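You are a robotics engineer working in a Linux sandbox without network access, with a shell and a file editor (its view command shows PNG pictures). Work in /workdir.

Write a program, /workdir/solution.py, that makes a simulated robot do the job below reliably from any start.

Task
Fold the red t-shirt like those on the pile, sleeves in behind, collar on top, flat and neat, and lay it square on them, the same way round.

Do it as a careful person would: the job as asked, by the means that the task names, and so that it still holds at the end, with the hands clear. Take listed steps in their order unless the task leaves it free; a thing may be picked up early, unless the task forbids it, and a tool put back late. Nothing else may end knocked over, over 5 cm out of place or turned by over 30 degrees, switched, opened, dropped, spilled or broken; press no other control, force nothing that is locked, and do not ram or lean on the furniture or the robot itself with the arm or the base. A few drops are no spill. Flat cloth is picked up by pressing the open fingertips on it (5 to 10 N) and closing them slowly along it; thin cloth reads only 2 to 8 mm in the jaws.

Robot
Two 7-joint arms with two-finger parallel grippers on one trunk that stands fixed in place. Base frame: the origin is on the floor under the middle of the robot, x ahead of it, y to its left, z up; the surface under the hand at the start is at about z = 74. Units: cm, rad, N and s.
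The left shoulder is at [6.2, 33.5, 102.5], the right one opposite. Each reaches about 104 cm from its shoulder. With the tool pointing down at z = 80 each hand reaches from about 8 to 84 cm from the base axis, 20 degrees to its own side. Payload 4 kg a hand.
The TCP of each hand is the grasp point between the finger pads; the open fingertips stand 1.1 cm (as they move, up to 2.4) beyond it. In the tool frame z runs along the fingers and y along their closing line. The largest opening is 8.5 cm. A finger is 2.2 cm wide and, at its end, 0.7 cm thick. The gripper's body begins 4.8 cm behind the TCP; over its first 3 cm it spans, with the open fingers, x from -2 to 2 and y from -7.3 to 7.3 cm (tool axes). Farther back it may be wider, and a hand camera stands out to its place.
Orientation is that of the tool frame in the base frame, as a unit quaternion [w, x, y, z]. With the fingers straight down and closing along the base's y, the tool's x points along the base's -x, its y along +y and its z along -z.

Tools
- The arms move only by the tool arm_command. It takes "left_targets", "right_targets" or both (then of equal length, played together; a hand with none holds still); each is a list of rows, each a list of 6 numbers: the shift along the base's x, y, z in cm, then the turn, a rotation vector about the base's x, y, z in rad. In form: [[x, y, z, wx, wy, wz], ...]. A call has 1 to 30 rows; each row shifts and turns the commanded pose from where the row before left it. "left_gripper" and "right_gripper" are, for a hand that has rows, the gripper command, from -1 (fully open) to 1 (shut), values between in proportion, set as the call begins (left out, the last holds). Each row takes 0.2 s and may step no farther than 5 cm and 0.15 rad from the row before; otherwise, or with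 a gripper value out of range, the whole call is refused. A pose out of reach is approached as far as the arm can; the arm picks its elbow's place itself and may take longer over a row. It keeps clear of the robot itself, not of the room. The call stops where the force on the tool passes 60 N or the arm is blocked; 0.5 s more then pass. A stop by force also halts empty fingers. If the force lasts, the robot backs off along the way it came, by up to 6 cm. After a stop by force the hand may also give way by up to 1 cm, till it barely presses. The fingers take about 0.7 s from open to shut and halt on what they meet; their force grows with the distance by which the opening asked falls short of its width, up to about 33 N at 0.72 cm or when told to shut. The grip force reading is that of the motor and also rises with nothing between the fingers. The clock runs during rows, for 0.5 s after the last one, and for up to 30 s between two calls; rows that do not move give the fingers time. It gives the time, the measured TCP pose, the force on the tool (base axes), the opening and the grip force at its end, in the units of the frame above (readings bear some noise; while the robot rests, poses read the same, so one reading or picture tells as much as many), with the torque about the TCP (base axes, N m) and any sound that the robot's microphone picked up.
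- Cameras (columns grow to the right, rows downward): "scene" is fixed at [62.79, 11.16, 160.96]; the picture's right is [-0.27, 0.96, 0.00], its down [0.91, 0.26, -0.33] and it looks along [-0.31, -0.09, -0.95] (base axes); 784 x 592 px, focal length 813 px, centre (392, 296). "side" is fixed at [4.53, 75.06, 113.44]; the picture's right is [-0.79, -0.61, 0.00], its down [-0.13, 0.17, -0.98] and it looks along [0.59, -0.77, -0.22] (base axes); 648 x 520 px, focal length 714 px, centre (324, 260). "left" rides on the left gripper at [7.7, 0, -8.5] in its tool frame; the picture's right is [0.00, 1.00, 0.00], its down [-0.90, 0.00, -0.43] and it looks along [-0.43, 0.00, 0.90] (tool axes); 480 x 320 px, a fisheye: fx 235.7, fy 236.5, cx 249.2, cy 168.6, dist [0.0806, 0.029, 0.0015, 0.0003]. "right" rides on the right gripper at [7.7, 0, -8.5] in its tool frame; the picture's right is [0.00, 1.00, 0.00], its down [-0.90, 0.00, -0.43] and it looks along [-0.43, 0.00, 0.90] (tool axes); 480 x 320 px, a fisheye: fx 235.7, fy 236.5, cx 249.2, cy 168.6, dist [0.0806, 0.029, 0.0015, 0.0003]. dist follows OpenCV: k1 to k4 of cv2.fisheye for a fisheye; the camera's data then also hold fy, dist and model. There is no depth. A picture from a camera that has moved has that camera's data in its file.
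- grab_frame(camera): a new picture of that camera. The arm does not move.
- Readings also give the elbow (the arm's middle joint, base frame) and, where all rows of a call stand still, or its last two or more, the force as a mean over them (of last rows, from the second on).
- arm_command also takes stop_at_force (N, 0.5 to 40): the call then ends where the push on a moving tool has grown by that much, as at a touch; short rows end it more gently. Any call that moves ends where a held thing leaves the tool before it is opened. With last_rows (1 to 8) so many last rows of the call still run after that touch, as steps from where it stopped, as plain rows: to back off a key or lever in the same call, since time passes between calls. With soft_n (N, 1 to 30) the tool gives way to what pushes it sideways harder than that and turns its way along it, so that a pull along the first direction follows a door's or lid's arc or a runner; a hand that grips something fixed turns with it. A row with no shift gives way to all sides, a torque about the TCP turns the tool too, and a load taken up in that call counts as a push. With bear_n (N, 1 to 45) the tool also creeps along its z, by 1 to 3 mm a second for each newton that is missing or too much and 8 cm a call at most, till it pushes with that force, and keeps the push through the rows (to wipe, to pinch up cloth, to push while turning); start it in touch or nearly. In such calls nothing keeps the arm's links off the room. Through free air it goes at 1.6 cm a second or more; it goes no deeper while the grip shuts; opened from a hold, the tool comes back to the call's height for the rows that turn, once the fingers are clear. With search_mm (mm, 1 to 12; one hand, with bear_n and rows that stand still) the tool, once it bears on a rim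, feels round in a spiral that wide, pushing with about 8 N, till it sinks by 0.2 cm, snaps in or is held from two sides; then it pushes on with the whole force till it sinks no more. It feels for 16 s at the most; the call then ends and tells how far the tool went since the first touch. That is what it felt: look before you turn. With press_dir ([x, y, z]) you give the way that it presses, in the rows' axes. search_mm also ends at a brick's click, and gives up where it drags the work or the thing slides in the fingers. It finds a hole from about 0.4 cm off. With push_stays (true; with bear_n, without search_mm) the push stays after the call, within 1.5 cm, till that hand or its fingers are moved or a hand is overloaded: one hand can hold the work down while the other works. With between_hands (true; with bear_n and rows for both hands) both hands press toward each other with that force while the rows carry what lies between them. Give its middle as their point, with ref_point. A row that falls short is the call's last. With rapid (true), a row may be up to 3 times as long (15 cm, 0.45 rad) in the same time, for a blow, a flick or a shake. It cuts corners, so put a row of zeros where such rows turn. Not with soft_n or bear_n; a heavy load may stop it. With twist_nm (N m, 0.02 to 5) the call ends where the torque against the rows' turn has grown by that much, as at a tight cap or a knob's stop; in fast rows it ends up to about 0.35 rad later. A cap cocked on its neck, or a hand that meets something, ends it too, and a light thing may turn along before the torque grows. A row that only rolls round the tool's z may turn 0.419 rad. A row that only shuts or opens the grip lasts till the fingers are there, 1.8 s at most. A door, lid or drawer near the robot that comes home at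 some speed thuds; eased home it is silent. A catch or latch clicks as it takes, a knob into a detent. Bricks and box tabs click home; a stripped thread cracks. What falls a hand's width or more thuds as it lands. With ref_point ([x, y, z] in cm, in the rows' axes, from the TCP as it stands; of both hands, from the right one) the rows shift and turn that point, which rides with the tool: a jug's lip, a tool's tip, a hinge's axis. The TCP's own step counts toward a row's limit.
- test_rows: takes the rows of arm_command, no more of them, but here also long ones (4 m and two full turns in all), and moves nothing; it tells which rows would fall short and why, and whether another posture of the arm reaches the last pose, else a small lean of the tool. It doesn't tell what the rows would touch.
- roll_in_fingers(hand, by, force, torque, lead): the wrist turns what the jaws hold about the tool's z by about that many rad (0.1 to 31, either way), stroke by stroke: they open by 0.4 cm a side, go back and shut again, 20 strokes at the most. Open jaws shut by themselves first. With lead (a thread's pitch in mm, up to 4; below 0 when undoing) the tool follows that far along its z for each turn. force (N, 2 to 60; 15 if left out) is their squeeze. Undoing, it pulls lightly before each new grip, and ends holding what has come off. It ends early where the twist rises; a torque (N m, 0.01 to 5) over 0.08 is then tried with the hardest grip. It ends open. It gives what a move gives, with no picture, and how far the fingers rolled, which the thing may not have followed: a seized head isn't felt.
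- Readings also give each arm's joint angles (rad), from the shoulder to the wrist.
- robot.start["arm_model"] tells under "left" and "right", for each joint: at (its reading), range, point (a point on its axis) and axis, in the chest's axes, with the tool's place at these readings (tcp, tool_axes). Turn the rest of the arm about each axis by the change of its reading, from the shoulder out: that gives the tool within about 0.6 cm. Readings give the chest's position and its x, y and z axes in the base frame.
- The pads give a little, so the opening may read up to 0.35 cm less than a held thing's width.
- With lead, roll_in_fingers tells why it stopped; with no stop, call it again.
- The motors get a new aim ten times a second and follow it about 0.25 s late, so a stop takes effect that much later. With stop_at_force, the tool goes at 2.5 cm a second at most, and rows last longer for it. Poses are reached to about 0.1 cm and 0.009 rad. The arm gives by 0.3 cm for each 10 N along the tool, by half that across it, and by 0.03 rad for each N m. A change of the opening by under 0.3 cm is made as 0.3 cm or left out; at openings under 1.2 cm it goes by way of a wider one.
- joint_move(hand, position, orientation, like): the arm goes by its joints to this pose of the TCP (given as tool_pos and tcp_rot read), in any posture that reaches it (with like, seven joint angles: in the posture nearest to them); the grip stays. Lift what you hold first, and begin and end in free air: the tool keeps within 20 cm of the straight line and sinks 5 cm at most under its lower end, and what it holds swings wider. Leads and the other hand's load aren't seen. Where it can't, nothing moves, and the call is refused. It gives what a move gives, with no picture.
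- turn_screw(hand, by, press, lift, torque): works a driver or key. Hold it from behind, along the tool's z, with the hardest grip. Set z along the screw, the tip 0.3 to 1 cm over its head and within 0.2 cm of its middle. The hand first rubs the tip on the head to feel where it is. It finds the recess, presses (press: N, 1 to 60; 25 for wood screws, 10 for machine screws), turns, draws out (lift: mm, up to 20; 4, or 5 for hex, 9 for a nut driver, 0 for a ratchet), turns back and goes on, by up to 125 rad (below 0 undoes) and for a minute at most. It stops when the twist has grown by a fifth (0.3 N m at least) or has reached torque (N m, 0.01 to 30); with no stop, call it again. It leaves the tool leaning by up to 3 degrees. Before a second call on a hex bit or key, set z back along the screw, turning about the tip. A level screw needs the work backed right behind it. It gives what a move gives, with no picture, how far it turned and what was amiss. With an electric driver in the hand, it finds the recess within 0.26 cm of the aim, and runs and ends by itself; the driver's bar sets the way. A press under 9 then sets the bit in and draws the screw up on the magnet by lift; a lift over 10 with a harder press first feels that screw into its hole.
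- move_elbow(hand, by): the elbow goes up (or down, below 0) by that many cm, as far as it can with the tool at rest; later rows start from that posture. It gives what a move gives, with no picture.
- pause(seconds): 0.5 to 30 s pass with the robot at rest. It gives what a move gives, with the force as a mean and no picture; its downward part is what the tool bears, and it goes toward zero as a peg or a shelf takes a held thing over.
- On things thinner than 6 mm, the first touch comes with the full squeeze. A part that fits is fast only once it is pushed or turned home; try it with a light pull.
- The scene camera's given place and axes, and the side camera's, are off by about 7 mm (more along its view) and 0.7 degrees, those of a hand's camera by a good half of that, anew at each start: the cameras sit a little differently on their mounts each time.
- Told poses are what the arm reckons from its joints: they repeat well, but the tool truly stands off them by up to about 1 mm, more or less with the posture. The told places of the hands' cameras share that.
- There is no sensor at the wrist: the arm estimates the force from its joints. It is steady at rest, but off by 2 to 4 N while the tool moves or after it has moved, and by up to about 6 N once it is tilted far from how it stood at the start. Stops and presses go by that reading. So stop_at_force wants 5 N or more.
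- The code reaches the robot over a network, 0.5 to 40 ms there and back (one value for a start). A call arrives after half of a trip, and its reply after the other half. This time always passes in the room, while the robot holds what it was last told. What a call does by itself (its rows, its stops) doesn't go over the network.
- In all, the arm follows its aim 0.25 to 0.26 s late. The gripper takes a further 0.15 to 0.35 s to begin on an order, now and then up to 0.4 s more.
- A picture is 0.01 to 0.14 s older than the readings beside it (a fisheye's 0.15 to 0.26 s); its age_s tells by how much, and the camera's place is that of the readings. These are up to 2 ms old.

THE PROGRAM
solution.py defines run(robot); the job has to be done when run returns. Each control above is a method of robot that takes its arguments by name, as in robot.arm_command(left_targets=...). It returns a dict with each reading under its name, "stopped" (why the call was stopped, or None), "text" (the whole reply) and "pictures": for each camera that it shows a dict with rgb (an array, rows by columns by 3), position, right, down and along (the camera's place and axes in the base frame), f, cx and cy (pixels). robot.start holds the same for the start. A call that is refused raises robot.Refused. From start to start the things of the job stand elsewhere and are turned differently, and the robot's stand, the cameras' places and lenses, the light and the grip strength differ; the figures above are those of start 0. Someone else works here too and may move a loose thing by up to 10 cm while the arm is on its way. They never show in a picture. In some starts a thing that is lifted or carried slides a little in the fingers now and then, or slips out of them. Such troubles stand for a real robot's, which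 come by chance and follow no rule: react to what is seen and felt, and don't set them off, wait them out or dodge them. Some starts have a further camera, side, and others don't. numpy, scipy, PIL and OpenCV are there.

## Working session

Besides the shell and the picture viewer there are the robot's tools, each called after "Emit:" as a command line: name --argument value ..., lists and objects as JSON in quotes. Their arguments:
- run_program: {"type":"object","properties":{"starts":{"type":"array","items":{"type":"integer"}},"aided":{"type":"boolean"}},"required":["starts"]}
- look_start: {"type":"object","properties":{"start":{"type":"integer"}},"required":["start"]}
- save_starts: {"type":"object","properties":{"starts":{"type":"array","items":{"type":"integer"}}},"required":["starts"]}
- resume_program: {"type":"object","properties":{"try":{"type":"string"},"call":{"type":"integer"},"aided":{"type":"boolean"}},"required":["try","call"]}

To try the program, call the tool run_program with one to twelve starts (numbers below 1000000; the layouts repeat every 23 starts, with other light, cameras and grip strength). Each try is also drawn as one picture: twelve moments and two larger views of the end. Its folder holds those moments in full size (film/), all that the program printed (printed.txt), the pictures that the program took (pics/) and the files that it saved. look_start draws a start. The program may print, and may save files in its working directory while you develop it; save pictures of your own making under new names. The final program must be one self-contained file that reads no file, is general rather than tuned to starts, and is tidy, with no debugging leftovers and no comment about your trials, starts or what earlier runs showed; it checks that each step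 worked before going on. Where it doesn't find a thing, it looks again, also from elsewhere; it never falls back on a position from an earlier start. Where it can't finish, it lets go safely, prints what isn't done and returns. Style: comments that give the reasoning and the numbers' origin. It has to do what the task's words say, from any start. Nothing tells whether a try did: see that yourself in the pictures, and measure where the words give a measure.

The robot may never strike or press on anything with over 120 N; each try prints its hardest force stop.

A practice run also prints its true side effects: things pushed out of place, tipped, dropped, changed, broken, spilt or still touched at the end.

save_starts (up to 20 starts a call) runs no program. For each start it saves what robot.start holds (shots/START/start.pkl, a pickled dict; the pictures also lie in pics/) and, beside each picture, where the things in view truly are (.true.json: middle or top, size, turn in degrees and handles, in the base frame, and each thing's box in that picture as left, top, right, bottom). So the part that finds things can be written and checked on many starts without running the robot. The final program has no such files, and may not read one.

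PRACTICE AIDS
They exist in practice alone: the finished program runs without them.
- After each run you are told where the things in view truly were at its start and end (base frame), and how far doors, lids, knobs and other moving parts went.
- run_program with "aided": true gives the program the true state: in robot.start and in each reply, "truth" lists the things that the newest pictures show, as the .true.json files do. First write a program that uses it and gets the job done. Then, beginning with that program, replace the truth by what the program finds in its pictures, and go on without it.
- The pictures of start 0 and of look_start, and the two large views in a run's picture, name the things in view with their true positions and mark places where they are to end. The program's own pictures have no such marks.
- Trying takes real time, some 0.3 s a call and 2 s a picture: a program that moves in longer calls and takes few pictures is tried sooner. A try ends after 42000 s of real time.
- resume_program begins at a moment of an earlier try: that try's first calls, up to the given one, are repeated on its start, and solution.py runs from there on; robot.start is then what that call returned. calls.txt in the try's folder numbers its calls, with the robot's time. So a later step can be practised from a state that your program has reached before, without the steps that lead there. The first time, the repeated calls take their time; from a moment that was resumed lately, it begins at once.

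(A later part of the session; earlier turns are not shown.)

```bash
cd /workdir/w; cat c_job.py | head -420
```

```text
# ---------------------------------------------------------------- the job

NEAR_END, FAR_END = (-6, 21), (-8, -17)     # of the drawn-out shirt, from the place where it is spread
PINCH_OPENING = 3.2     # gathers a ridge 1.5 cm high, which is enough to carry the shirt
CREASE = 1.8            # the cloth that goes into the half fold's bend, on the collar's side of it
FARTHEST = 100.5        # from its shoulder a hand reaches this far over the pile


class Job:
    def __init__(self, robot):
        self.arms = Arms(robot)
        self.table_z = TABLE_Z
        self.table = self.pile = self.pile_top = self.pile_tint = self.planner = None
        self.shirt = None       # its outline, as last seen
        self.place = None       # where it lies or is to be laid
        self.taken = []         # the sides that it has been taken by, in their order
        self.packet = None      # its box, once it is folded in half

    @property
    def folded(self):
        return self.taken[1:]

    # ------------------------------------------------------------ looking

    def parked(self, hand):
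        return in_air(hand, SHOULDER[hand][:2] + (43, 12 * SIDE[hand]), self.table_z + 22, 0)

    def eye(self, hand, xy, height, target, heading):
        """The pose at xy, or as near as the arm easily gets, whose camera shows the target."""
        pose = np.r_[xy, self.table_z + height, heading, 0, 0]
        for _ in range(80):
            ray = np.r_[target, self.table_z] - pose[:3] - tool_axes(pose) @ CAMERA
            # The middle of what the fingers leave free lies 0.12 rad behind their own direction.
            pose[4:] = unit(angle(ray)) * np.arctan2(length(ray[:2]), -ray[2]) + 0.12 * unit(heading)
            if cramp(hand, pose[:3], pose[4:]) > 0:
                pose[0] += 0.5
            elif stretch(hand, pose[:3], pose[4:]) > 70:
                pose[:2] -= 0.5 * unit(bearing(hand, pose))
        return pose

    def pictures(self, poses, hands=HANDS):
        """Goes to the poses and takes pictures; the last row lets the arms come to rest."""
        self.arms.move({hand: [pose, pose] for hand, pose in poses.items()})
        return [self.arms.picture(hand) for hand in hands]

    def from_above(self, target, height, aheads, turns=(0,)):
        """Pictures by the nearer hand, centred so far ahead of the target, at headings so far from its arm's."""
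        self.rise()
        hand, shots = nearer_hand(target), []
        for heading in bearing(hand, target) + np.array(turns):
            for ahead in aheads:
                centre = target + ahead * unit(heading)
                eye = self.eye(hand, centre - (CAMERA[0] + 0.3 * ahead) * unit(heading), height, centre, heading)
                shots += self.pictures({hand: eye, OTHER[hand]: self.parked(OTHER[hand])}, [hand])
        return shots

    def rise(self):
        """Lifts the empty hands clear of everything on the table."""
        aims = self.arms.aim
        low = [hand for hand in HANDS if aims[hand][2] < self.table_z + 12]
        try:
            self.arms.move({h: [in_air(h, aims[h][:2], self.table_z + 14, aims[h][3], aims[h][4:])] for h in low})
        except Mishap:
            self.park(HANDS)
        self.arms.untangle()
        self.arms.raise_elbows()

    def park(self, hands):
        """Takes the hands back one at a time, and twice over: one arm may be in the other's way."""
        for hand in 2 * hands:
            with suppress(Mishap):
                self.arms.move({hand: [self.parked(hand)]})

    def survey(self):
        """Looks over all that is in reach, more widely if need be. Returns the pile's rough place."""
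        self.rise()
        shots, spots = [], {hand: np.array([38.0, 20 * SIDE[hand]]) for hand in HANDS}
        for spread in (0.0, 0.7, -0.5):
            for far in (-8, 22, 62):
                shots += self.pictures({h: self.eye(h, xy, 38, xy + far * unit(spread * SIDE[h]), spread * SIDE[h])
                                        for h, xy in spots.items()})
            view = TopView(shots, (55, 0), 100, self.table_z, 0.5)
            shirt = view.red()
            if shirt is not None:
                self.table, pile = find_table_and_pile(view, shirt)
                if pile is not None:
                    self.shirt = shirt
                    return pile.middle
        raise Mishap("no red shirt or no pile in sight")

    def bare(self, points, pile):
        """How far the points lie from all that is not bare table."""
        return np.min([-self.table.distance(points), -self.shirt.depth(points), length(points - pile) - 16], 0)

    def feel_height(self, xy, start):
        """Touches what lies at xy, coming down from height start, and returns its height."""
        hand = nearer_hand(xy)
        low = on_cloth(hand, xy, self.table_z, bearing(hand, xy), 0)
        require(low is not None, "the pile is out of reach")
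        over = in_air(hand, low[:2], start + 4, low[3])
        low[4:] = over[4:]
        self.arms.move({hand: [over, raised(over, -4)], OTHER[hand]: [self.parked(OTHER[hand])] * 2}, opening=0)
        for _ in range(5):
            try:
                self.arms.move({hand: [raised(low, -2)]}, stop_at_force=7)
                break
            except Mishap:
                # The force reading is noisy. After a true touch the hand can't go 4 mm deeper.
                touch = self.arms.aim[hand]
                self.arms.move({hand: [raised(touch, -0.4)]})
                if self.arms.measured(hand, touch[3])[2] > touch[2] - 0.2:
                    self.arms.move({hand: [raised(touch, 3), in_air(hand, touch[:2], self.table_z + 18, touch[3])]},
                                   opening=PINCH_OPENING)
                    return touch[2] - 1.1 * np.sin(length(touch[4:]))
        raise Mishap("felt nothing where the pictures show a surface")

    def calibrate(self, pile):
        """Finds how the hand cameras sit on their mounts, from pictures at three headings."""
        shots = []
        for heading, x in ((1.4, 54), (0, 46), (0, 68), (-1.4, 54)):
            shots += self.pictures({h: self.eye(h, (50, 20 * side), 32, (x, 14 * side), heading * side)
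                                    for h, side in SIDE.items()})
        xy = lattice(np.arange(28, 90, 0.25), np.arange(-55, 55, 0.25))
        points = np.dstack([xy, np.full(xy.shape[:2], self.table_z)])
        for hand, error in mount_errors(shots, points, self.bare(xy, pile) > 4, 0.25).items():
            self.arms.mount[hand] += error

    def like_pile(self, rgb):
        return np.clip(1.5 - length(chroma(rgb) - self.pile_tint) / 0.28, 0, 1)

    def look_at_pile(self, near):
        """Finds the pile's top shirt. Pictures from opposite sides cancel what error the camera still has."""
        for height in (29, 40):
            # The shirt's outline lies about 1 cm under its top.
            view = TopView(self.from_above(near, height, (-4, 4), (1.4, -1.4)), near, 30, self.pile_top - 1)
            if self.pile is None:
                middle = length(view.xy - near) < 4
                self.pile_tint = np.median(np.vstack([chroma(rgb)[middle & (w > 0)] for rgb, w in view.layers]), 0)
            shape = view.shape(view.merged(self.like_pile) > 0.5, thinnest=0.6)
            if shape is not None and shape.whole():
                # While a sleeve hides a part of the pile, the earlier measure is the better one.
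                if self.pile is None or shape.area > 0.9 * self.pile.area:
                    self.pile = Folded(shape)
                    self.planner = Planner(self.table, self.pile)
                return
            near = near if shape is None else shape.middle
        raise Mishap("the pile is not in full view")

    def look_at_shirt(self, near, level=0.4, spread=11):
        """Looks till the shirt's whole outline, `level` over the table, is seen. From 38 cm up,
        a picture spans 42 cm; `spread` is how far the pictures lie to either side of the middle."""
        for _ in range(3):
            shots = self.from_above(near, 38, sorted({-spread, spread}))
            shirt = TopView(shots, near, 42, self.table_z + level).red()
            if shirt is not None and shirt.whole():
                self.shirt = shirt
                return shirt
            if shirt is None:
                self.survey()
            near, spread = (shirt or self.shirt).middle, spread + 5
        raise Mishap("the shirt is not in full view")

    def get_bearings(self):
        near = self.survey()
        spots = lattice(np.arange(30, 70, 2), np.arange(-50, 50, 2)).reshape(-1, 2)
        reach = np.min([length(spots - SHOULDER[hand][:2]) for hand in HANDS], 0)
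        spot = spots[np.argmax(np.minimum(self.bare(spots, near), 12) - np.abs(reach - 50) / 10)]
        self.table_z = self.feel_height(spot, self.table_z + 4)
        self.pile_top = self.feel_height(near, self.table_z + 12)
        require(self.pile_top > self.table_z + 1, "the pile is not where it was seen")
        self.calibrate(near)
        self.look_at_pile(near)

    # ------------------------------------------------------------ handling cloth

    def check_unmoved(self, hand, point):
        """A last look from close by: the cloth round the point must lie as the shirt was seen."""
        view = TopView([self.arms.picture(hand)], point, 6, self.shirt.view.z)
        seen = (view.weight > 0) & (length(view.xy - point) < 5.5)
        depth = self.shirt.depth(view.xy)
        wrong = np.where(view.merged(redness) > 0.5, depth < -1.5, depth > 1.5)
        if wrong[seen].sum() > 0.15 * seen.sum():
            raise Missed("the shirt has been moved")

    def pinch(self, grips, opening=PINCH_OPENING, roll=0.0, apart=0.0, scoop=False, level=0.0, later=None, above=10):
        """Pinches the cloth at {hand: (point, direction of the closing line)}, `level` over the table.

        At an edge that direction points inward, and `roll` brings the outer finger down to the
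        table while the inner one stands on the cloth. With `scoop` only the outer one travels.
        `apart` leans the hands away from each other, `later` is {hand: the turn that follows},
        and `above` is the height at which the fingers open.
        """
        poses, shifts, middle = {}, {}, np.mean([xy for xy, _ in grips.values()], 0)
        for hand, (xy, inward) in grips.items():
            lean = roll * unit(inward) + apart * unit(angle(middle - xy))
            heading = facing_out(hand, xy, inward + np.pi / 2, later[hand] if later else 0)
            poses[hand] = on_cloth(hand, xy, self.table_z + level, heading, opening, lean)
            shifts[hand] = opening / 2 * np.r_[scoop * unit(inward), -0.5 * np.sin(roll), 0, 0, 0]
            require(poses[hand] is not None, "the cloth is out of reach")
            require(level > 1 or self.pile.distance(xy) > 2.5, "the cloth lies too near the pile")
        self.arms.move({h: [in_air(h, pose[:2], pose[2] + above, pose[3], pose[4:])] for h, pose in poses.items()},
                       opening=opening)
        if above > 5:
            self.arms.raise_elbows()
            for hand, (xy, _) in grips.items():
                self.check_unmoved(hand, xy)
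        # At table height the tips press 5 to 10 N through the cloth; each mm deeper adds 3 N.
        for deeper in (0.0, 0.2, 0.4):
            self.arms.move({h: [raised(pose, up) for up in (min(above, 2.5), 0.6, -deeper)] for h, pose in poses.items()})
            shares = (0.4, 0.8, 1, 1, 1) if scoop else (0,)
            self.arms.move({h: [self.arms.aim[h] + share * shifts[h] for share in shares] for h in poses}, opening=0)
            poses = {h: pose for h, pose in poses.items() if not self.arms.holds_firmly(h)}
            if not poses:
                return
            self.arms.move({h: [raised(pose, 2.5)] for h, pose in poses.items()}, opening=opening + 0.8)
        raise Missed("the fingers got no cloth")

    def tip_grip(self, tip, by=2.0):
        """A pinch whose ridge points at a tip of the shirt."""
        point, inward = self.shirt.inside_of(tip, by)
        return point, inward + np.pi / 2

    def edge_grip(self, start, outward, inset=0.5):
        """A pinch of the edge that a ray from start meets: of the fingers' 3.2 cm, 1.1 lie beside it."""
        return self.shirt.edge(start, unit(outward)) - inset * unit(outward), outward + np.pi

    def lead(self, paths):
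        """Moves hands that hold cloth. A leaning hand ends higher: its lower finger must not scrape."""
        self.arms.move({h: path[:-1] + [raised(path[-1], 1.2 * np.sin(length(path[-1][4:])))] for h, path in paths.items()})
        for hand in paths:
            require(self.arms.holds(hand), "the %s hand lost the cloth" % hand)

    def course(self, stations, leans=None):
        """The paths of both hands through stations (frame, span, height over the table). They
        stand side by side in each frame and turn with it, so the cloth is not twisted.
        `leans` is {hand: its lean, in the frame's axes}."""
        aims, paths = self.arms.aim, {hand: [] for hand in HANDS}
        start = here = np.r_[self.between(), length(aims[LEFT][:2] - aims[RIGHT][:2]), aims[LEFT][2], aims[RIGHT][2]]
        for frame, span, height in stations:
            there = np.r_[frame[:2], here[2] + wrap(frame[2] - here[2]), span, [self.table_z + height] * 2]
            change = there - here
            far = np.hypot(length(change[:2]) + abs(change[2]) * span / 2, np.abs(change[4:]).max())
            for state in np.linspace(here, there, int(far / 4.3) + 2)[1:]:
                for hand, z in zip(HANDS, state[4:]):
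                    outward = SIDE[hand] * unit(state[2] + np.pi / 2)
                    lean = placed((0, 0, state[2]), leans[hand] if leans else (0, 0))
                    paths[hand].append(in_air(hand, state[:2] + state[3] / 2 * outward, z, aims[hand][3] + state[2] - start[2], lean))
            here = there
        return paths

    def between(self):
        """The frame midway between the hands, with the left hand to its left."""
        left, right = (self.arms.aim[hand][:2] for hand in HANDS)
        return np.r_[(left + right) / 2, angle(left - right) - np.pi / 2]

    def span(self):
        return length(self.arms.aim[LEFT][:3] - self.arms.aim[RIGHT][:3])

    def toward(self, frame, share):
        """A frame part of the way from between the hands to another one."""
        here = self.between()
        return here + share * np.r_[frame[:2] - here[:2], wrap(frame[2] - here[2])]

    def let_go(self, hands=HANDS):
        aims = self.arms.aim
        self.arms.move({h: [in_air(h, aims[h][:2], aims[h][2] + up, aims[h][3], aims[h][4:]) for up in (0, 3, 12)]
                        for h in hands}, opening=PINCH_OPENING + 0.5)

    def wipe_off(self, ways, far=2.5):
        """Opens the fingers and slides them on along {hand: direction} before they lift, so that
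        the rear finger strokes down the edge that the pinch has turned up."""
        aims = self.arms.aim
        self.arms.move({h: [aims[h]] for h in ways}, opening=3.0)
        # If the arms meet on the way up, nothing is lost: the next look shows how the cloth lies.
        with suppress(Mishap):
            self.arms.move({h: [in_air(h, aims[h][:2] + on * far * unit(way), aims[h][2] + up, aims[h][3], aims[h][4:])
                                for on, up in ((0.45, 0), (1, 0.4), (1.1, 4), (0.8, 11))] for h, way in ways.items()})

    def put_down(self):
        """Whatever went wrong: lays what hangs from the hands on the free table, and lets go."""
        aims = self.arms.aim
        laden = [hand for hand in HANDS if self.arms.holds(hand) and aims[hand][2] > self.table_z + 8]
        empty = [hand for hand in HANDS if hand not in laden]
        with suppress(Mishap):
            self.let_go(empty)
        self.park(empty)
        if laden:
            shift = self.place[:2] - np.mean([aims[hand][:2] for hand in laden], 0)
            with suppress(Mishap):
                self.arms.move({h: [in_air(h, aims[h][:2] + shift, z, aims[h][3]) for z in (aims[h][2], self.table_z + 6)]
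                                for h in laden})
            with suppress(Mishap):
                self.let_go(laden)

    # ------------------------------------------------------------ opening the heap

    def outermost_tip(self):
        """The corner that sticks out most; of about equal ones the nearest to the pile, so that the
        shirt is drawn away from it."""
        corners = self.shirt.corners()
        out = length(corners - self.shirt.middle) - 100 * (self.pile.distance(corners) < 3)
        corners = corners[out > out.max() - 1.5]
        return corners[np.argmin(self.pile.distance(corners))]

    def draw_out(self, point, closing, level=0.0):
        """Lifts the shirt by one point and draws it out along the table, to the left. Returns the hand."""
        # The left hand pinches surely as far as 92 cm from its shoulder, if the right one is not in the way.
        left = length(point - SHOULDER[LEFT][:2]) < 92 and length(point - self.parked(RIGHT)[:2]) > 20
        hand, idle = (LEFT, RIGHT) if left else (RIGHT, LEFT)
        waiting = posture(idle, self.parked(idle)[None, :2], 22)
        # Hanging by a corner the shirt is up to 47 cm long.
        swing = [((-6, -22), 47), ((-6, 14), 10)]
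        self.place = self.planner.best_place(
            [(-19, -20), (18, -23), (19, 23), (-16, 20)],
            lambda p: side_by_side(p, 16, 20) + side_by_side(p, -7, 17) + side_by_side(p, -19, 20, 36)
            + strain({LEFT: posture(LEFT, placed(p, (15, 21))), RIGHT: posture(RIGHT, placed(p, (-14, -10)))})
            + sum(strain({hand: posture(hand, placed(p, at), z), idle: waiting}) for at, z in swing + [(NEAR_END, 2)]))
        self.arms.move({idle: [self.parked(idle)]})
        self.pinch({hand: (point, closing)}, level=level)
        stops = [(point, 22 + 3 * level)] + [(placed(self.place, at), z) for at, z in swing]
        headings = np.linspace(self.arms.aim[hand][3], self.place[2], 3)
        path = [in_air(hand, xy, self.table_z + z, heading) for (xy, z), heading in zip(stops, headings)]
        self.lead({hand: [raised(self.arms.aim[hand], 3)] + path})
        return hand

    def leave_drawn(self, hand):
        """Lays down the end that the shirt was drawn out by, and looks."""
        self.lead({hand: [in_air(hand, placed(self.place, NEAR_END), self.table_z + 1.5, self.place[2])]})
        self.let_go([hand])
        self.look_at_shirt(placed(self.place, (-7, 2)))

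    def farthest_from(self, at):
        """The drawn-out shirt's tip that lies farthest from a point (u, v)."""
        return self.shirt.outline[np.argmax(length(self.shirt.outline - placed(self.place, at)))]

    def fetch_back(self):
        """Looks at the shirt, and draws it off the pile if a failed attempt has left it there."""
        shirt = self.look_at_shirt(self.shirt.middle)
        xy = shirt.view.xy.reshape(-1, 2)
        overlap = np.minimum(shirt.depth(xy), -self.pile.distance(xy))
        if overlap.max() > 4:
            point = xy[np.argmax(overlap)]
            closing = bearing(nearer_hand(point), point) + np.pi / 2
            self.leave_drawn(self.draw_out(point, closing, self.pile_top - self.table_z + 0.3))
            self.look_at_pile(self.pile.place[:2])

    def take_ends(self, tip):
        """Draws the shirt out by a tip. The left hand then holds that, and the right one the far end."""
        hand, grips = self.draw_out(*self.tip_grip(tip, 2.2)), {}
        if hand == LEFT:
            held, end = placed(self.place, [NEAR_END, FAR_END])
            out = bearing(RIGHT, end)
            shots = self.pictures({LEFT: in_air(LEFT, held, self.table_z + 10, self.place[2]),
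                                   RIGHT: self.eye(RIGHT, end - 7 * unit(out), 24, end, out)}, [RIGHT])
            shirt = TopView(shots, end, 26, self.table_z + 0.4).red()
            require(shirt is not None, "the shirt's far end is not in sight")
            self.shirt = shirt
        else:
            self.leave_drawn(RIGHT)
            grips[LEFT] = self.tip_grip(self.farthest_from(FAR_END))
        self.pinch({**grips, RIGHT: self.tip_grip(self.farthest_from(NEAR_END))})

    def lay_by_corners(self, way):
        """Lifts the shirt by the two corners in hand and lays it down away from the robot (way 1)
        or toward it (-1). Whatever trails is dragged smooth."""
        span = min(self.span() + 0.5, 41)
        top, low, end = (ahead_of(self.place, way * u) for u in (-19, 11, 16))
        self.lead(self.course([(self.toward(top, 0.3), span - 2, 18), (top, span, 36), (low, span, 6), (end, span, 1.5)]))
        self.let_go()
        self.look_at_shirt(self.place[:2])

    def lay_again(self, tips, way, turn=None):
        """Takes the shirt by {hand: corner} and lays it down anew, if possible with the hands at a given turn."""
        self.place = self.planner.best_place(
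            [(-16 * way, -16), (18 * way, -24), (18 * way, 24), (-16 * way, 19)],
            lambda p: side_by_side(p, 16 * way, 20) + side_by_side(p, -12 * way, 14) + side_by_side(p, -19 * way, 20, 36)
            + (0 if turn is None else 5 * np.abs(p[:, 2] - turn)))
        self.pinch({hand: self.tip_grip(point) for hand, point in tips.items()})
        self.lay_by_corners(way)

    # ------------------------------------------------------------ laying flat

    def corners_at(self, place, corner):
        """For each hand the seen corner nearest to a corner of the flat shirt on that hand's side."""
        return {hand: self.shirt.corner_near(placed(place, 1.15 * corner * (1, side))) for hand, side in SIDE.items()}

    def lay_by_hem(self, corners):
        """Hangs the shirt by its hem and lays it away from the robot. Its collar is dragged the
        last 8 cm, which pulls it smooth."""
        self.place = self.planner.best_place(
            mirrored([(HALF + 2, 15.5), (-15, 15.5), (-HALF - 2, 7)]),
            lambda p: side_by_side(p, 20, 13.5, 1) + side_by_side(p, -28, 13.5, 44) + least(self.planner.side_costs(p, []))
            + self.planner.crowding(p, mirrored([(-10, 21), (-HALF - 7, 8)]), 9))
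        along = angle(corners[LEFT] - corners[RIGHT])
        self.pinch({hand: (self.shirt.inside_of(corner, 2.4)[0], along) for hand, corner in corners.items()},
                   later=dict.fromkeys(HANDS, 0.6 * wrap(self.place[2] + np.pi / 2 - along)))
        span = self.span() + np.clip((27 - self.span()) / 2, 0, 1)
        top, low, end = (ahead_of(self.place, u) for u in (-28, 16.5, 20))
        self.lead(self.course([(self.toward(top, 0.02), span - 0.5, 3), (self.toward(top, 0.5), span - 0.5, 30),
                               (top, span, 44), (low, span, 3.5), (end, span, 1.2)]))
        self.let_go()

    def locate(self):
        """Finds the shirt's place from its hem, its neck and its sides. Returns the mean misfit."""
        shirt, parts = self.look_at_shirt(self.place[:2], 0.7 if self.folded else 0.4), []
        for side in (1, -1):
            wide = self.pile.wide / 2 + 0.2 if side in self.folded else SHIRT_WIDTH / 2
            own = [[(HALF, 0), (HALF, wide - 1)], [(1.2 - HALF, 6.4), (-HALF, 5.3), (1.1 - HALF, 0)]]
            if side not in self.folded:
                own += [[(HALF, wide), (-2, wide)], [(3.7 - HALF, 12), (1.2 - HALF, 6.4)]]
            elif len(self.folded) == 2:
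                own += [[(HALF, wide), (3 - HALF, wide)]]
            parts += [along_line(np.array(part) * (1, side), 1.0) for part in own]
        self.place, misfit = shirt.fit(np.vstack(parts), np.r_[shirt.middle, self.place[2]], 6, 0.25)
        return misfit

    def neckline(self):
        """How clearly a close look shows the front's deep neckline: 6 or more on the front, 4.5 at most on the back."""
```

```bash
cd /workdir/w; sed -n 420,730p c_job.py
```

```text
        """How clearly a close look shows the front's deep neckline: 6 or more on the front, 4.5 at most on the back."""
        neck = placed(self.place, (3 - HALF, 0))
        view = TopView(self.from_above(neck, 12, (0,)), neck, 13, self.table_z + 0.4, 0.1)
        return find_neck(view, ahead_of(self.place, -HALF) + (0, 0, np.pi))[1]

    def turn_over(self):
        """Takes the shirt by a hem corner and a sleeve, and turns it over like a page."""
        hem, sleeves = (self.corners_at(self.place, corner) for corner in (HEM_CORNER, SLEEVE_TIP))
        tips = min(({hand: hem[side], OTHER[hand]: sleeves[side]} for hand, side in product(HANDS, HANDS)), key=strain_at)
        hands = np.r_[tips[LEFT], wrap(angle(tips[LEFT] - tips[RIGHT]) - np.pi / 2)]
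        self.lay_again(tips, np.sign(seen_from(hands, self.place[:2])[0]), hands[2])

    def lies_flat(self):
        """A pleat or a turned-over edge takes up at least 3 cm of the shirt's width or length.
        A sleeve may be tucked under, as long as 2 cm of it show."""
        misfit = self.locate()
        wide = self.shirt.sides(self.place, (18, 12, 6, 0)).sum(1).min()
        long = np.ptp(seen_from(self.place, self.shirt.outline)[:, 0])
        sleeve = self.shirt.sides(self.place, (CUFF_AT,)).min() - SHIRT_WIDTH / 2
        return misfit < 0.75 and wide > SHIRT_WIDTH - 3 and long > SHIRT_LENGTH - 2 and sleeve > 2

    def lay_flat(self):
        """Lays the shirt flat on its face, from whatever state. Hung by any two far corners it shows
        where its sleeves are; hung by those it frees its hem; hung by the hem it falls flat."""
        self.taken, doubt_hem = [], False
        for _ in range(9):
            place, share = match_shirt(self.shirt)
            hem, sleeves = (self.corners_at(place, corner) for corner in (HEM_CORNER, SLEEVE_TIP))
            # With the hands swapped the shirt is flipped, and the edge in hand stays turned over: not so the hem.
            sleeves = sleeves if strain_at(sleeves) < 30 else swapped(sleeves)
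            free = all(length(seen_from(place, hem[hand]) - HEM_CORNER * (1, side)) < 4.2 for hand, side in SIDE.items())
            # Heaps and ropes match a third of the outline at best, and cover under 600 cm^2 of the shirt's 1430.
            known = share > 0.34 and self.shirt.area > 600
            if known and free and not doubt_hem and strain_at(hem) < 40:
                self.look_at_pile(self.pile.place[:2])
                self.lay_by_hem(hem)
                if not self.lies_flat():
                    doubt_hem = True
                elif self.neckline() > 5.2:
                    self.turn_over()
                else:
                    return
                continue
            if known and length(sleeves[LEFT] - sleeves[RIGHT]) > 22 and strain_at(sleeves) < 60:
                self.lay_again(sleeves, -1)
            else:
                self.take_ends(self.outermost_tip())
                self.lay_by_corners(1)
            doubt_hem = False
        raise Mishap("the shirt does not lie flat")

    def check_shirt(self):
        """Finds the shirt's place. It must lie straight, and what is folded in must have stayed so."""
        require(self.locate() < 0.8, "the shirt lies askew")
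        beyond = self.shirt.sides(self.place, range(-16, 20, 3)) - self.pile.wide / 2
        for side, edge in zip((1, -1), beyond.T):
            require(side not in self.folded or -2.2 < edge.min() and edge.max() < 3.2, "a side fold is not straight")

    # ------------------------------------------------------------ folding

    def drag(self, way, far):
        """Slides the shirt along the table by what the hands hold."""
        paths = {}
        for hand, pose in self.arms.aim.items():
            # A hand that ends at the pile goes over it. Lifting takes up cloth, about a quarter of the height.
            over = self.pile_top - self.table_z + 0.5 if self.pile.distance(pose[:2] + far * unit(way)) < 5 else 0
            paths[hand] = [in_air(hand, pose[:2] + share * (far - over / 4) * unit(way), pose[2] + 1.5 + over, pose[3], pose[4:])
                           for share in (0, 0.5, 1)]
        self.lead(paths)
        self.place = self.place + np.r_[far * unit(way), 0]

    def arc(self, hand, start, end, height, fullness):
        """The path of a fold, over an arc that stands so high over the table.
        The lower `fullness` is, the more steeply the arc rises and falls."""
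        path = []
        for turn in np.linspace(0, np.pi, 7)[1:]:
            pose = start + (end - start) * (1 - np.cos(turn)) / 2
            z = max(pose[2], self.table_z + 1.2 + height * abs(np.sin(turn)) ** fullness)
            path.append(in_air(hand, pose[:2], z, pose[3], pose[4:]))
        return path

    def take_side(self):
        """Takes a cuff and a hem corner and draws the shirt that way, which unrolls the other sleeve.
        From the second time on, the side in hand is then folded in."""
        side, draw, at_cuff = cheapest(self.planner.side_costs(self.place[None], self.taken))
        place, outward = self.place, self.place[2] + side * np.pi / 2
        corner = self.shirt.outline[np.argmax(seen_from(place, self.shirt.outline) @ (1, side))]
        grips = {at_cuff: self.edge_grip(placed(place, (CUFF_AT, side * 13)), outward - side * CUFF_SLANT),
                 OTHER[at_cuff]: self.edge_grip(corner - 2.2 * (unit(place[2]) + unit(outward)), outward)}
        # In a fold the slanting cuff comes to lie in its mirror image, and its hand has to turn with it.
        turns = {at_cuff: 2 * side * CUFF_SLANT if self.taken else 0, OTHER[at_cuff]: 0}
        self.pinch(grips, roll=0.08, level=-0.05, later={hand: turn / 2 for hand, turn in turns.items()})
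        if draw:
            self.drag(outward, draw)
        if self.taken:
            # What the inner finger stood on goes to its mirror image.
            held = {hand: seen_from(place, xy + PINCH_OPENING / 2 * unit(inward)) for hand, (xy, inward) in grips.items()}
            self.fold_side(side, held, turns)
        else:
            # A sleeve's end that is tucked under falls out as it is lifted, and trails out as it is set down.
            pose, inward = self.arms.aim[at_cuff], unit(grips[at_cuff][1])
            self.lead({at_cuff: [in_air(at_cuff, pose[:2] + by * inward, pose[2] + up, pose[3], pose[4:])
                                 for by, up in ((1, 4.5), (2, 2), (5.5, -0.3))]})
        self.wipe_off({hand: inward + (turns[hand] if self.taken else np.pi) for hand, (_, inward) in grips.items()},
                      3.5 if self.taken else 2.5)
        self.taken.append(side)

    def fold_side(self, side, held, turns):
        """Lays the points (u, v) in hand over onto the shirt's back, leaving it as wide as the pile."""
        line, paths = self.pile.wide / 2 - 0.2, {}       # it spreads a little later on
        for hand, (u, v) in held.items():
            # The fold's bend uses up a little cloth. The second sleeve comes to lie on the first one.
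            slack, height = (1.4, 1.4) if u > 0 else (0.5, 2.0 if self.folded else 1.3)
            start, target = self.arms.aim[hand], placed(self.place, (u, side * (2 * line + slack) - v))
            end = in_air(hand, target, self.table_z + height, start[3] + turns[hand])
            # The hand stays well inside the cloth's own arc, so that nothing pulls.
            paths[hand] = self.arc(hand, start, end, 0.5 + 0.6 * (abs(v) - line), 0.8)
        self.lead(paths)

    def hem_offset(self, sides):
        """How far the shirt has gone to the left at u = 16, where it had these `sides`. A camera
        on the outer side of its hand sees one of them, clear of the cloth in hand."""
        offsets = []
        for (hand, side), before in zip(SIDE.items(), sides):
            start, outward = placed(self.place, (16, 4.5 * side)), unit(self.place[2] + side * np.pi / 2)
            if unit(self.arms.aim[hand][3]) @ outward > 0:
                shirt = TopView([self.arms.picture(hand)], start, 14, self.shirt.view.z).red()
                if shirt is not None and shirt.depth(start) > 0:
                    offsets.append(side * (4.5 + length(shirt.edge(start, outward) - start) - before))
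        return np.mean(offsets or 0)

    def fold_in_half(self):
        """Lays the shoulders on the hem, leaving the shirt as long as the pile."""
        crease, turn = self.pile.long + CREASE - HALF, self.place[2]
        opening = 3.8       # wider than for one layer: the shoulders are four
        pull = cheapest(self.planner.half_costs(self.place[None]))
        shoulders, upper, lower = self.shirt.sides(self.place, (-16, -12, 16))
        grips = {hand: self.edge_grip(placed(self.place, (-16, SIDE[hand] * (wide - 1.6))), turn + np.pi, 0.7)
                 for hand, wide in zip(HANDS, shoulders)}
        # Where the halves will be taken, their side edges have to lie on each other.
        aside = np.clip((lower - upper) @ (0.5, -0.5), -1, 1)
        # The hands are only 15 cm apart: they lean away from each other, and turn their cameras outward if they can.
        self.pinch(grips, opening, roll=0.05, apart=0.2, level=-0.2, later={hand: -1.6 * side for hand, side in SIDE.items()})
        if pull:
            self.drag(turn + np.pi, pull)
        starts = dict(self.arms.aim)

        def path(hand):
            start, now = starts[hand], self.place[2]
            apart = -0.2 * SIDE[hand] * unit(now + np.pi / 2)
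            # What the inner finger stood on goes to its mirror image.
            travel = 2 * (crease - seen_from(self.place, grips[hand][0] - pull * unit(turn))[0]) - opening / 2
            end = in_air(hand, placed(np.r_[start[:2], now], (travel, aside)), self.table_z + 2.4, start[3] + 2 * (now - turn), apart)
            # Under a hand that leans forward the cloth has to bend back, which takes up 1.5 cm per rad.
            end = in_air(hand, end[:2] - 1.5 * (end[4:] @ unit(now)) * unit(now), end[2], end[3], apart)
            # A low, flat arc rolls the upper half over without dragging the lower one along.
            return self.arc(hand, start, end, 6.8, 0.5)

        self.lead({hand: path(hand)[:4] for hand in HANDS})
        # If one hand has gathered more cloth than the other, the shirt has swung about its shoulders (u = -19).
        swing = self.hem_offset(lower) / (16 + 19)
        self.place = ahead_of(ahead_of(self.place, -19) + (0, 0, swing), 19)
        self.lead({hand: path(hand)[4:] for hand in HANDS})
        self.wipe_off(dict.fromkeys(HANDS, self.place[2]))
        self.place = ahead_of(self.place, crease + self.pile.long / 2 + 1)

    def check_folded(self, turn):
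        """Finds the folded shirt's box. It must be square, and of the pile's size."""
        self.packet = Folded(self.shirt, turn)
        require(self.packet.misfit < 0.5, "the folded shirt is not square")
        # The pile's rounded edges make its box read 1 cm small.
        off = np.array([self.packet.long - self.pile.long, self.packet.wide - self.pile.wide]) - 1
        require(np.abs(off).max() < 2.3, "the folded shirt is not of the pile's size")

    def check_packet(self):
        """Looks at the pile, which may have been moved, and at the folded shirt, which is widest 1.5 cm up."""
        self.look_at_pile(self.pile.place[:2])
        self.look_at_shirt(self.place[:2], 1.5, spread=0)
        self.check_folded(self.place[2])

    def holds_both_halves(self, hand):
        """Both halves read 0.43 cm or more in the jaws. And if the lower one has stayed on the table,
        a camera on the collar's side of the lifted hand sees it just beside the outer finger."""
        pose, turn = self.arms.aim[hand], self.packet.place[2]
        forward, across, _ = tool_axes(pose).T
        outward = across * SIDE[hand] * np.sign(across[:2] @ unit(turn + np.pi / 2))
        beside = pose[:3] + lattice(np.arange(-2, 0, 0.1), np.arange(1.4, 2.4, 0.1)) @ [forward, outward]
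        left_behind = forward[:2] @ unit(turn) > 0 and redness(resample(self.arms.picture(hand), beside)[0]).mean() > 0.1
        return self.arms.opening(hand) > 0.41 and not left_behind

    def take_packet(self, grips, turn):
        """Scoops up the side edges of both halves and lifts them a little, with a later turn in mind.
        Returns the poses in which they were taken."""
        scooping = dict(roll=PACKET_ROLL, scoop=True, level=-0.35, later=dict.fromkeys(HANDS, turn))
        # The outer finger starts on the table, 0.8 cm beside the edge.
        self.pinch(grips, 4.8, **scooping)
        for farther in (1.3, 2.3, None):
            taken = dict(self.arms.aim)
            # The hands roll outward, so that their cameras see under the lifted edges.
            self.lead({h: [raised(pose, 2), in_air(h, pose[:2], pose[2] + 5.2, pose[3], pose[4:] + 0.25 * unit(grips[h][1]))]
                       for h, pose in taken.items()})
            missed = {hand: grips[hand] for hand in HANDS if not self.holds_both_halves(hand)}
            if not missed:
                return taken
            self.lead({hand: [raised(pose, 0.8)] for hand, pose in taken.items()})
            require(farther, "the fingers keep missing the lower half")
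            # An upper half that overhangs is a ramp on which the outer finger rides over the lower one.
            # So the fingers open only just above the table, and that edge stays upright between them.
            self.pinch({h: (xy + farther * unit(inward), inward) for h, (xy, inward) in missed.items()}, 3.6, above=1.2, **scooping)

    def lay_on_pile(self):
        """Takes both halves by their side edges, just behind the hem, and lays them on the pile fold first."""
        place, long, top, target, grips = self.packet.place, self.packet.long, self.pile_top - self.table_z, self.pile.place, {}
        # The lower half is what the upper one and the fold's bend (1.3 cm) leave of the shirt.
        hang = SHIRT_LENGTH - self.pile.long - CREASE - 1.3 - 2.8
        for hand, side in SIDE.items():
            # A hand that has the pile at the end of its reach takes hold nearer to the fold.
            us = np.arange(hang - long / 2, -1, -0.25)
            arms = placed(target, [(u, side * (self.packet.wide / 2 - 1.5)) for u in us]) - SHOULDER[hand][:2]
            best = np.argmin(np.maximum(length(arms), FARTHEST + 0.5))
            target = target - np.r_[np.clip(length(arms[best]) - FARTHEST, 0, 1.2) * unit(angle(arms[best])), 0]
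            grips[hand] = self.edge_grip(placed(place, (us[best], 0)), place[2] + side * np.pi / 2, 1.5)
        taken = self.take_packet(grips, 0.7 * wrap(target[2] - place[2]))
        held, span = self.between(), self.span() + 0.8
        leans = {hand: seen_from(held * (0, 0, 1), pose[4:] + 0.2 * unit(place[2])) for hand, pose in taken.items()}

        def carry(to, *stations):
            """Through stations (how far short of the place `to`, height)."""
            frames = [np.r_[placed(to, seen_from(place, held[:2]) - (back, 0)), to[2] + held[2] - place[2]] for back, _ in stations]
            self.lead(self.course([(frame, span, z) for frame, (_, z) in zip(frames, stations)], leans))

        carry(place, (0.25 * hang, 0.7 * hang), (0.5 * hang, top + hang + 2))
        carry(target, (0.75 * hang, top + hang + 2))
        # The fold touches down first and is dragged into place. The last stretch is straight
        # down, with the collar's end tipped up, or that end would be rolled under.
        carry(target, (0.72 * hang, top + hang - 1), (0.35 * hang, top + 0.6 * hang), (3, top + 7), (0.2, top + 4.5), (0.1, top + 1.4))
        self.wipe_off({hand: target[2] + side * np.pi / 2 for hand, side in SIDE.items()})

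    def pat(self):
        """Pats the shirt down with two fingertips, in rows from the collar to the fold."""
        place, hand = self.pile.place, nearer_hand(self.pile.place[:2])
        self.rise()
        self.arms.move({OTHER[hand]: [self.parked(OTHER[hand])]})
        for xy in placed(place, [(3, 4), (3, -4), (-2.5, -4), (-2.5, 4), (-8, 4), (-8, -4)]):
            # Pressed together, the shirt's layers are 1.2 cm thick.
            pose = on_cloth(hand, xy, self.pile_top + 1.3, facing_out(hand, xy, place[2]), 5)
            if pose is not None:
                over = in_air(hand, pose[:2], pose[2] + 5, pose[3], pose[4:])
                # Cloth that bulges between the fingers counts as held, and its leaving ends the call.
                with suppress(Mishap):
                    self.arms.move({hand: [over, raised(pose, 1.5), pose, raised(pose, 1.5), over]}, opening=5)
                self.arms.move({hand: [over]})

    def check_result(self):
        """The shirt must lie flat and cover the pile, with each of its edges near the pile's."""
        pile = self.pile
        shots = self.from_above(pile.place[:2], 36, (-7, 7), (1.4, -1.4))
        view = TopView(shots, pile.place[:2], 30, self.pile_top + 1.5)
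        shirt = view.red()
        require(shirt is not None and shirt.whole(), "the shirt is not on the pile")
        self.shirt = shirt
        self.check_folded(pile.place[2])
        own = seen_from(pile.place, shirt.outline)
        beyond = np.array([-own.min(0), own.max(0)]) - (pile.long / 2 + 0.5, pile.wide / 2 + 0.5)
        require(np.abs(beyond).max() < 2.2, "the shirt does not lie square on the pile")
        require(view.shape(view.merged(self.like_pile) > 0.5, thinnest=1.5) is None, "the pile is not covered")
        # Folded smoothly the shirt is 3 to 4 cm thick. A corner that is crumpled inside it adds 1 cm or more.
        heights, xy = relief(shots, pile.place[:2], self.pile_top + np.arange(0, 8, 0.2))
        require(np.percentile(heights[pile.distance(xy) < -2.5], 97) < self.pile_top + 4.5, "the folded shirt is not flat")

    def persist(self, check, step):
        """Looks, and does a step; again if the fingers did not find the cloth."""
        for _ in range(3):
            check()
            try:
                return step()
            except Missed:
                self.put_down()
        raise Mishap("the fingers keep missing the cloth")

    def attempt(self):
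        if self.pile is None:
            self.get_bearings()
        self.fetch_back()
        self.lay_flat()
        for step in [self.take_side] * len(DRAWS) + [self.fold_in_half]:
            self.persist(self.check_shirt, step)
        self.persist(self.check_packet, self.lay_on_pile)
        self.pat()
        self.check_result()


ATTEMPTS, LAST_START = 8, 1000      # a whole attempt takes about 330 s; none is begun after this many


def run(robot):
    job = Job(robot)
    for _ in range(ATTEMPTS):
        try:
            job.attempt()
            print("Done: the red shirt lies folded on the pile.")
            return
        except (Mishap, ValueError, IndexError) as mishap:      # the last two: an outline that made no sense
            print("Not done yet:", mishap)
        finally:
            job.put_down()
        if job.arms.reading["time"] > robot.start["time"] + LAST_START:
            break
    print("Giving up: the red shirt does not lie folded neatly on the pile.")
```

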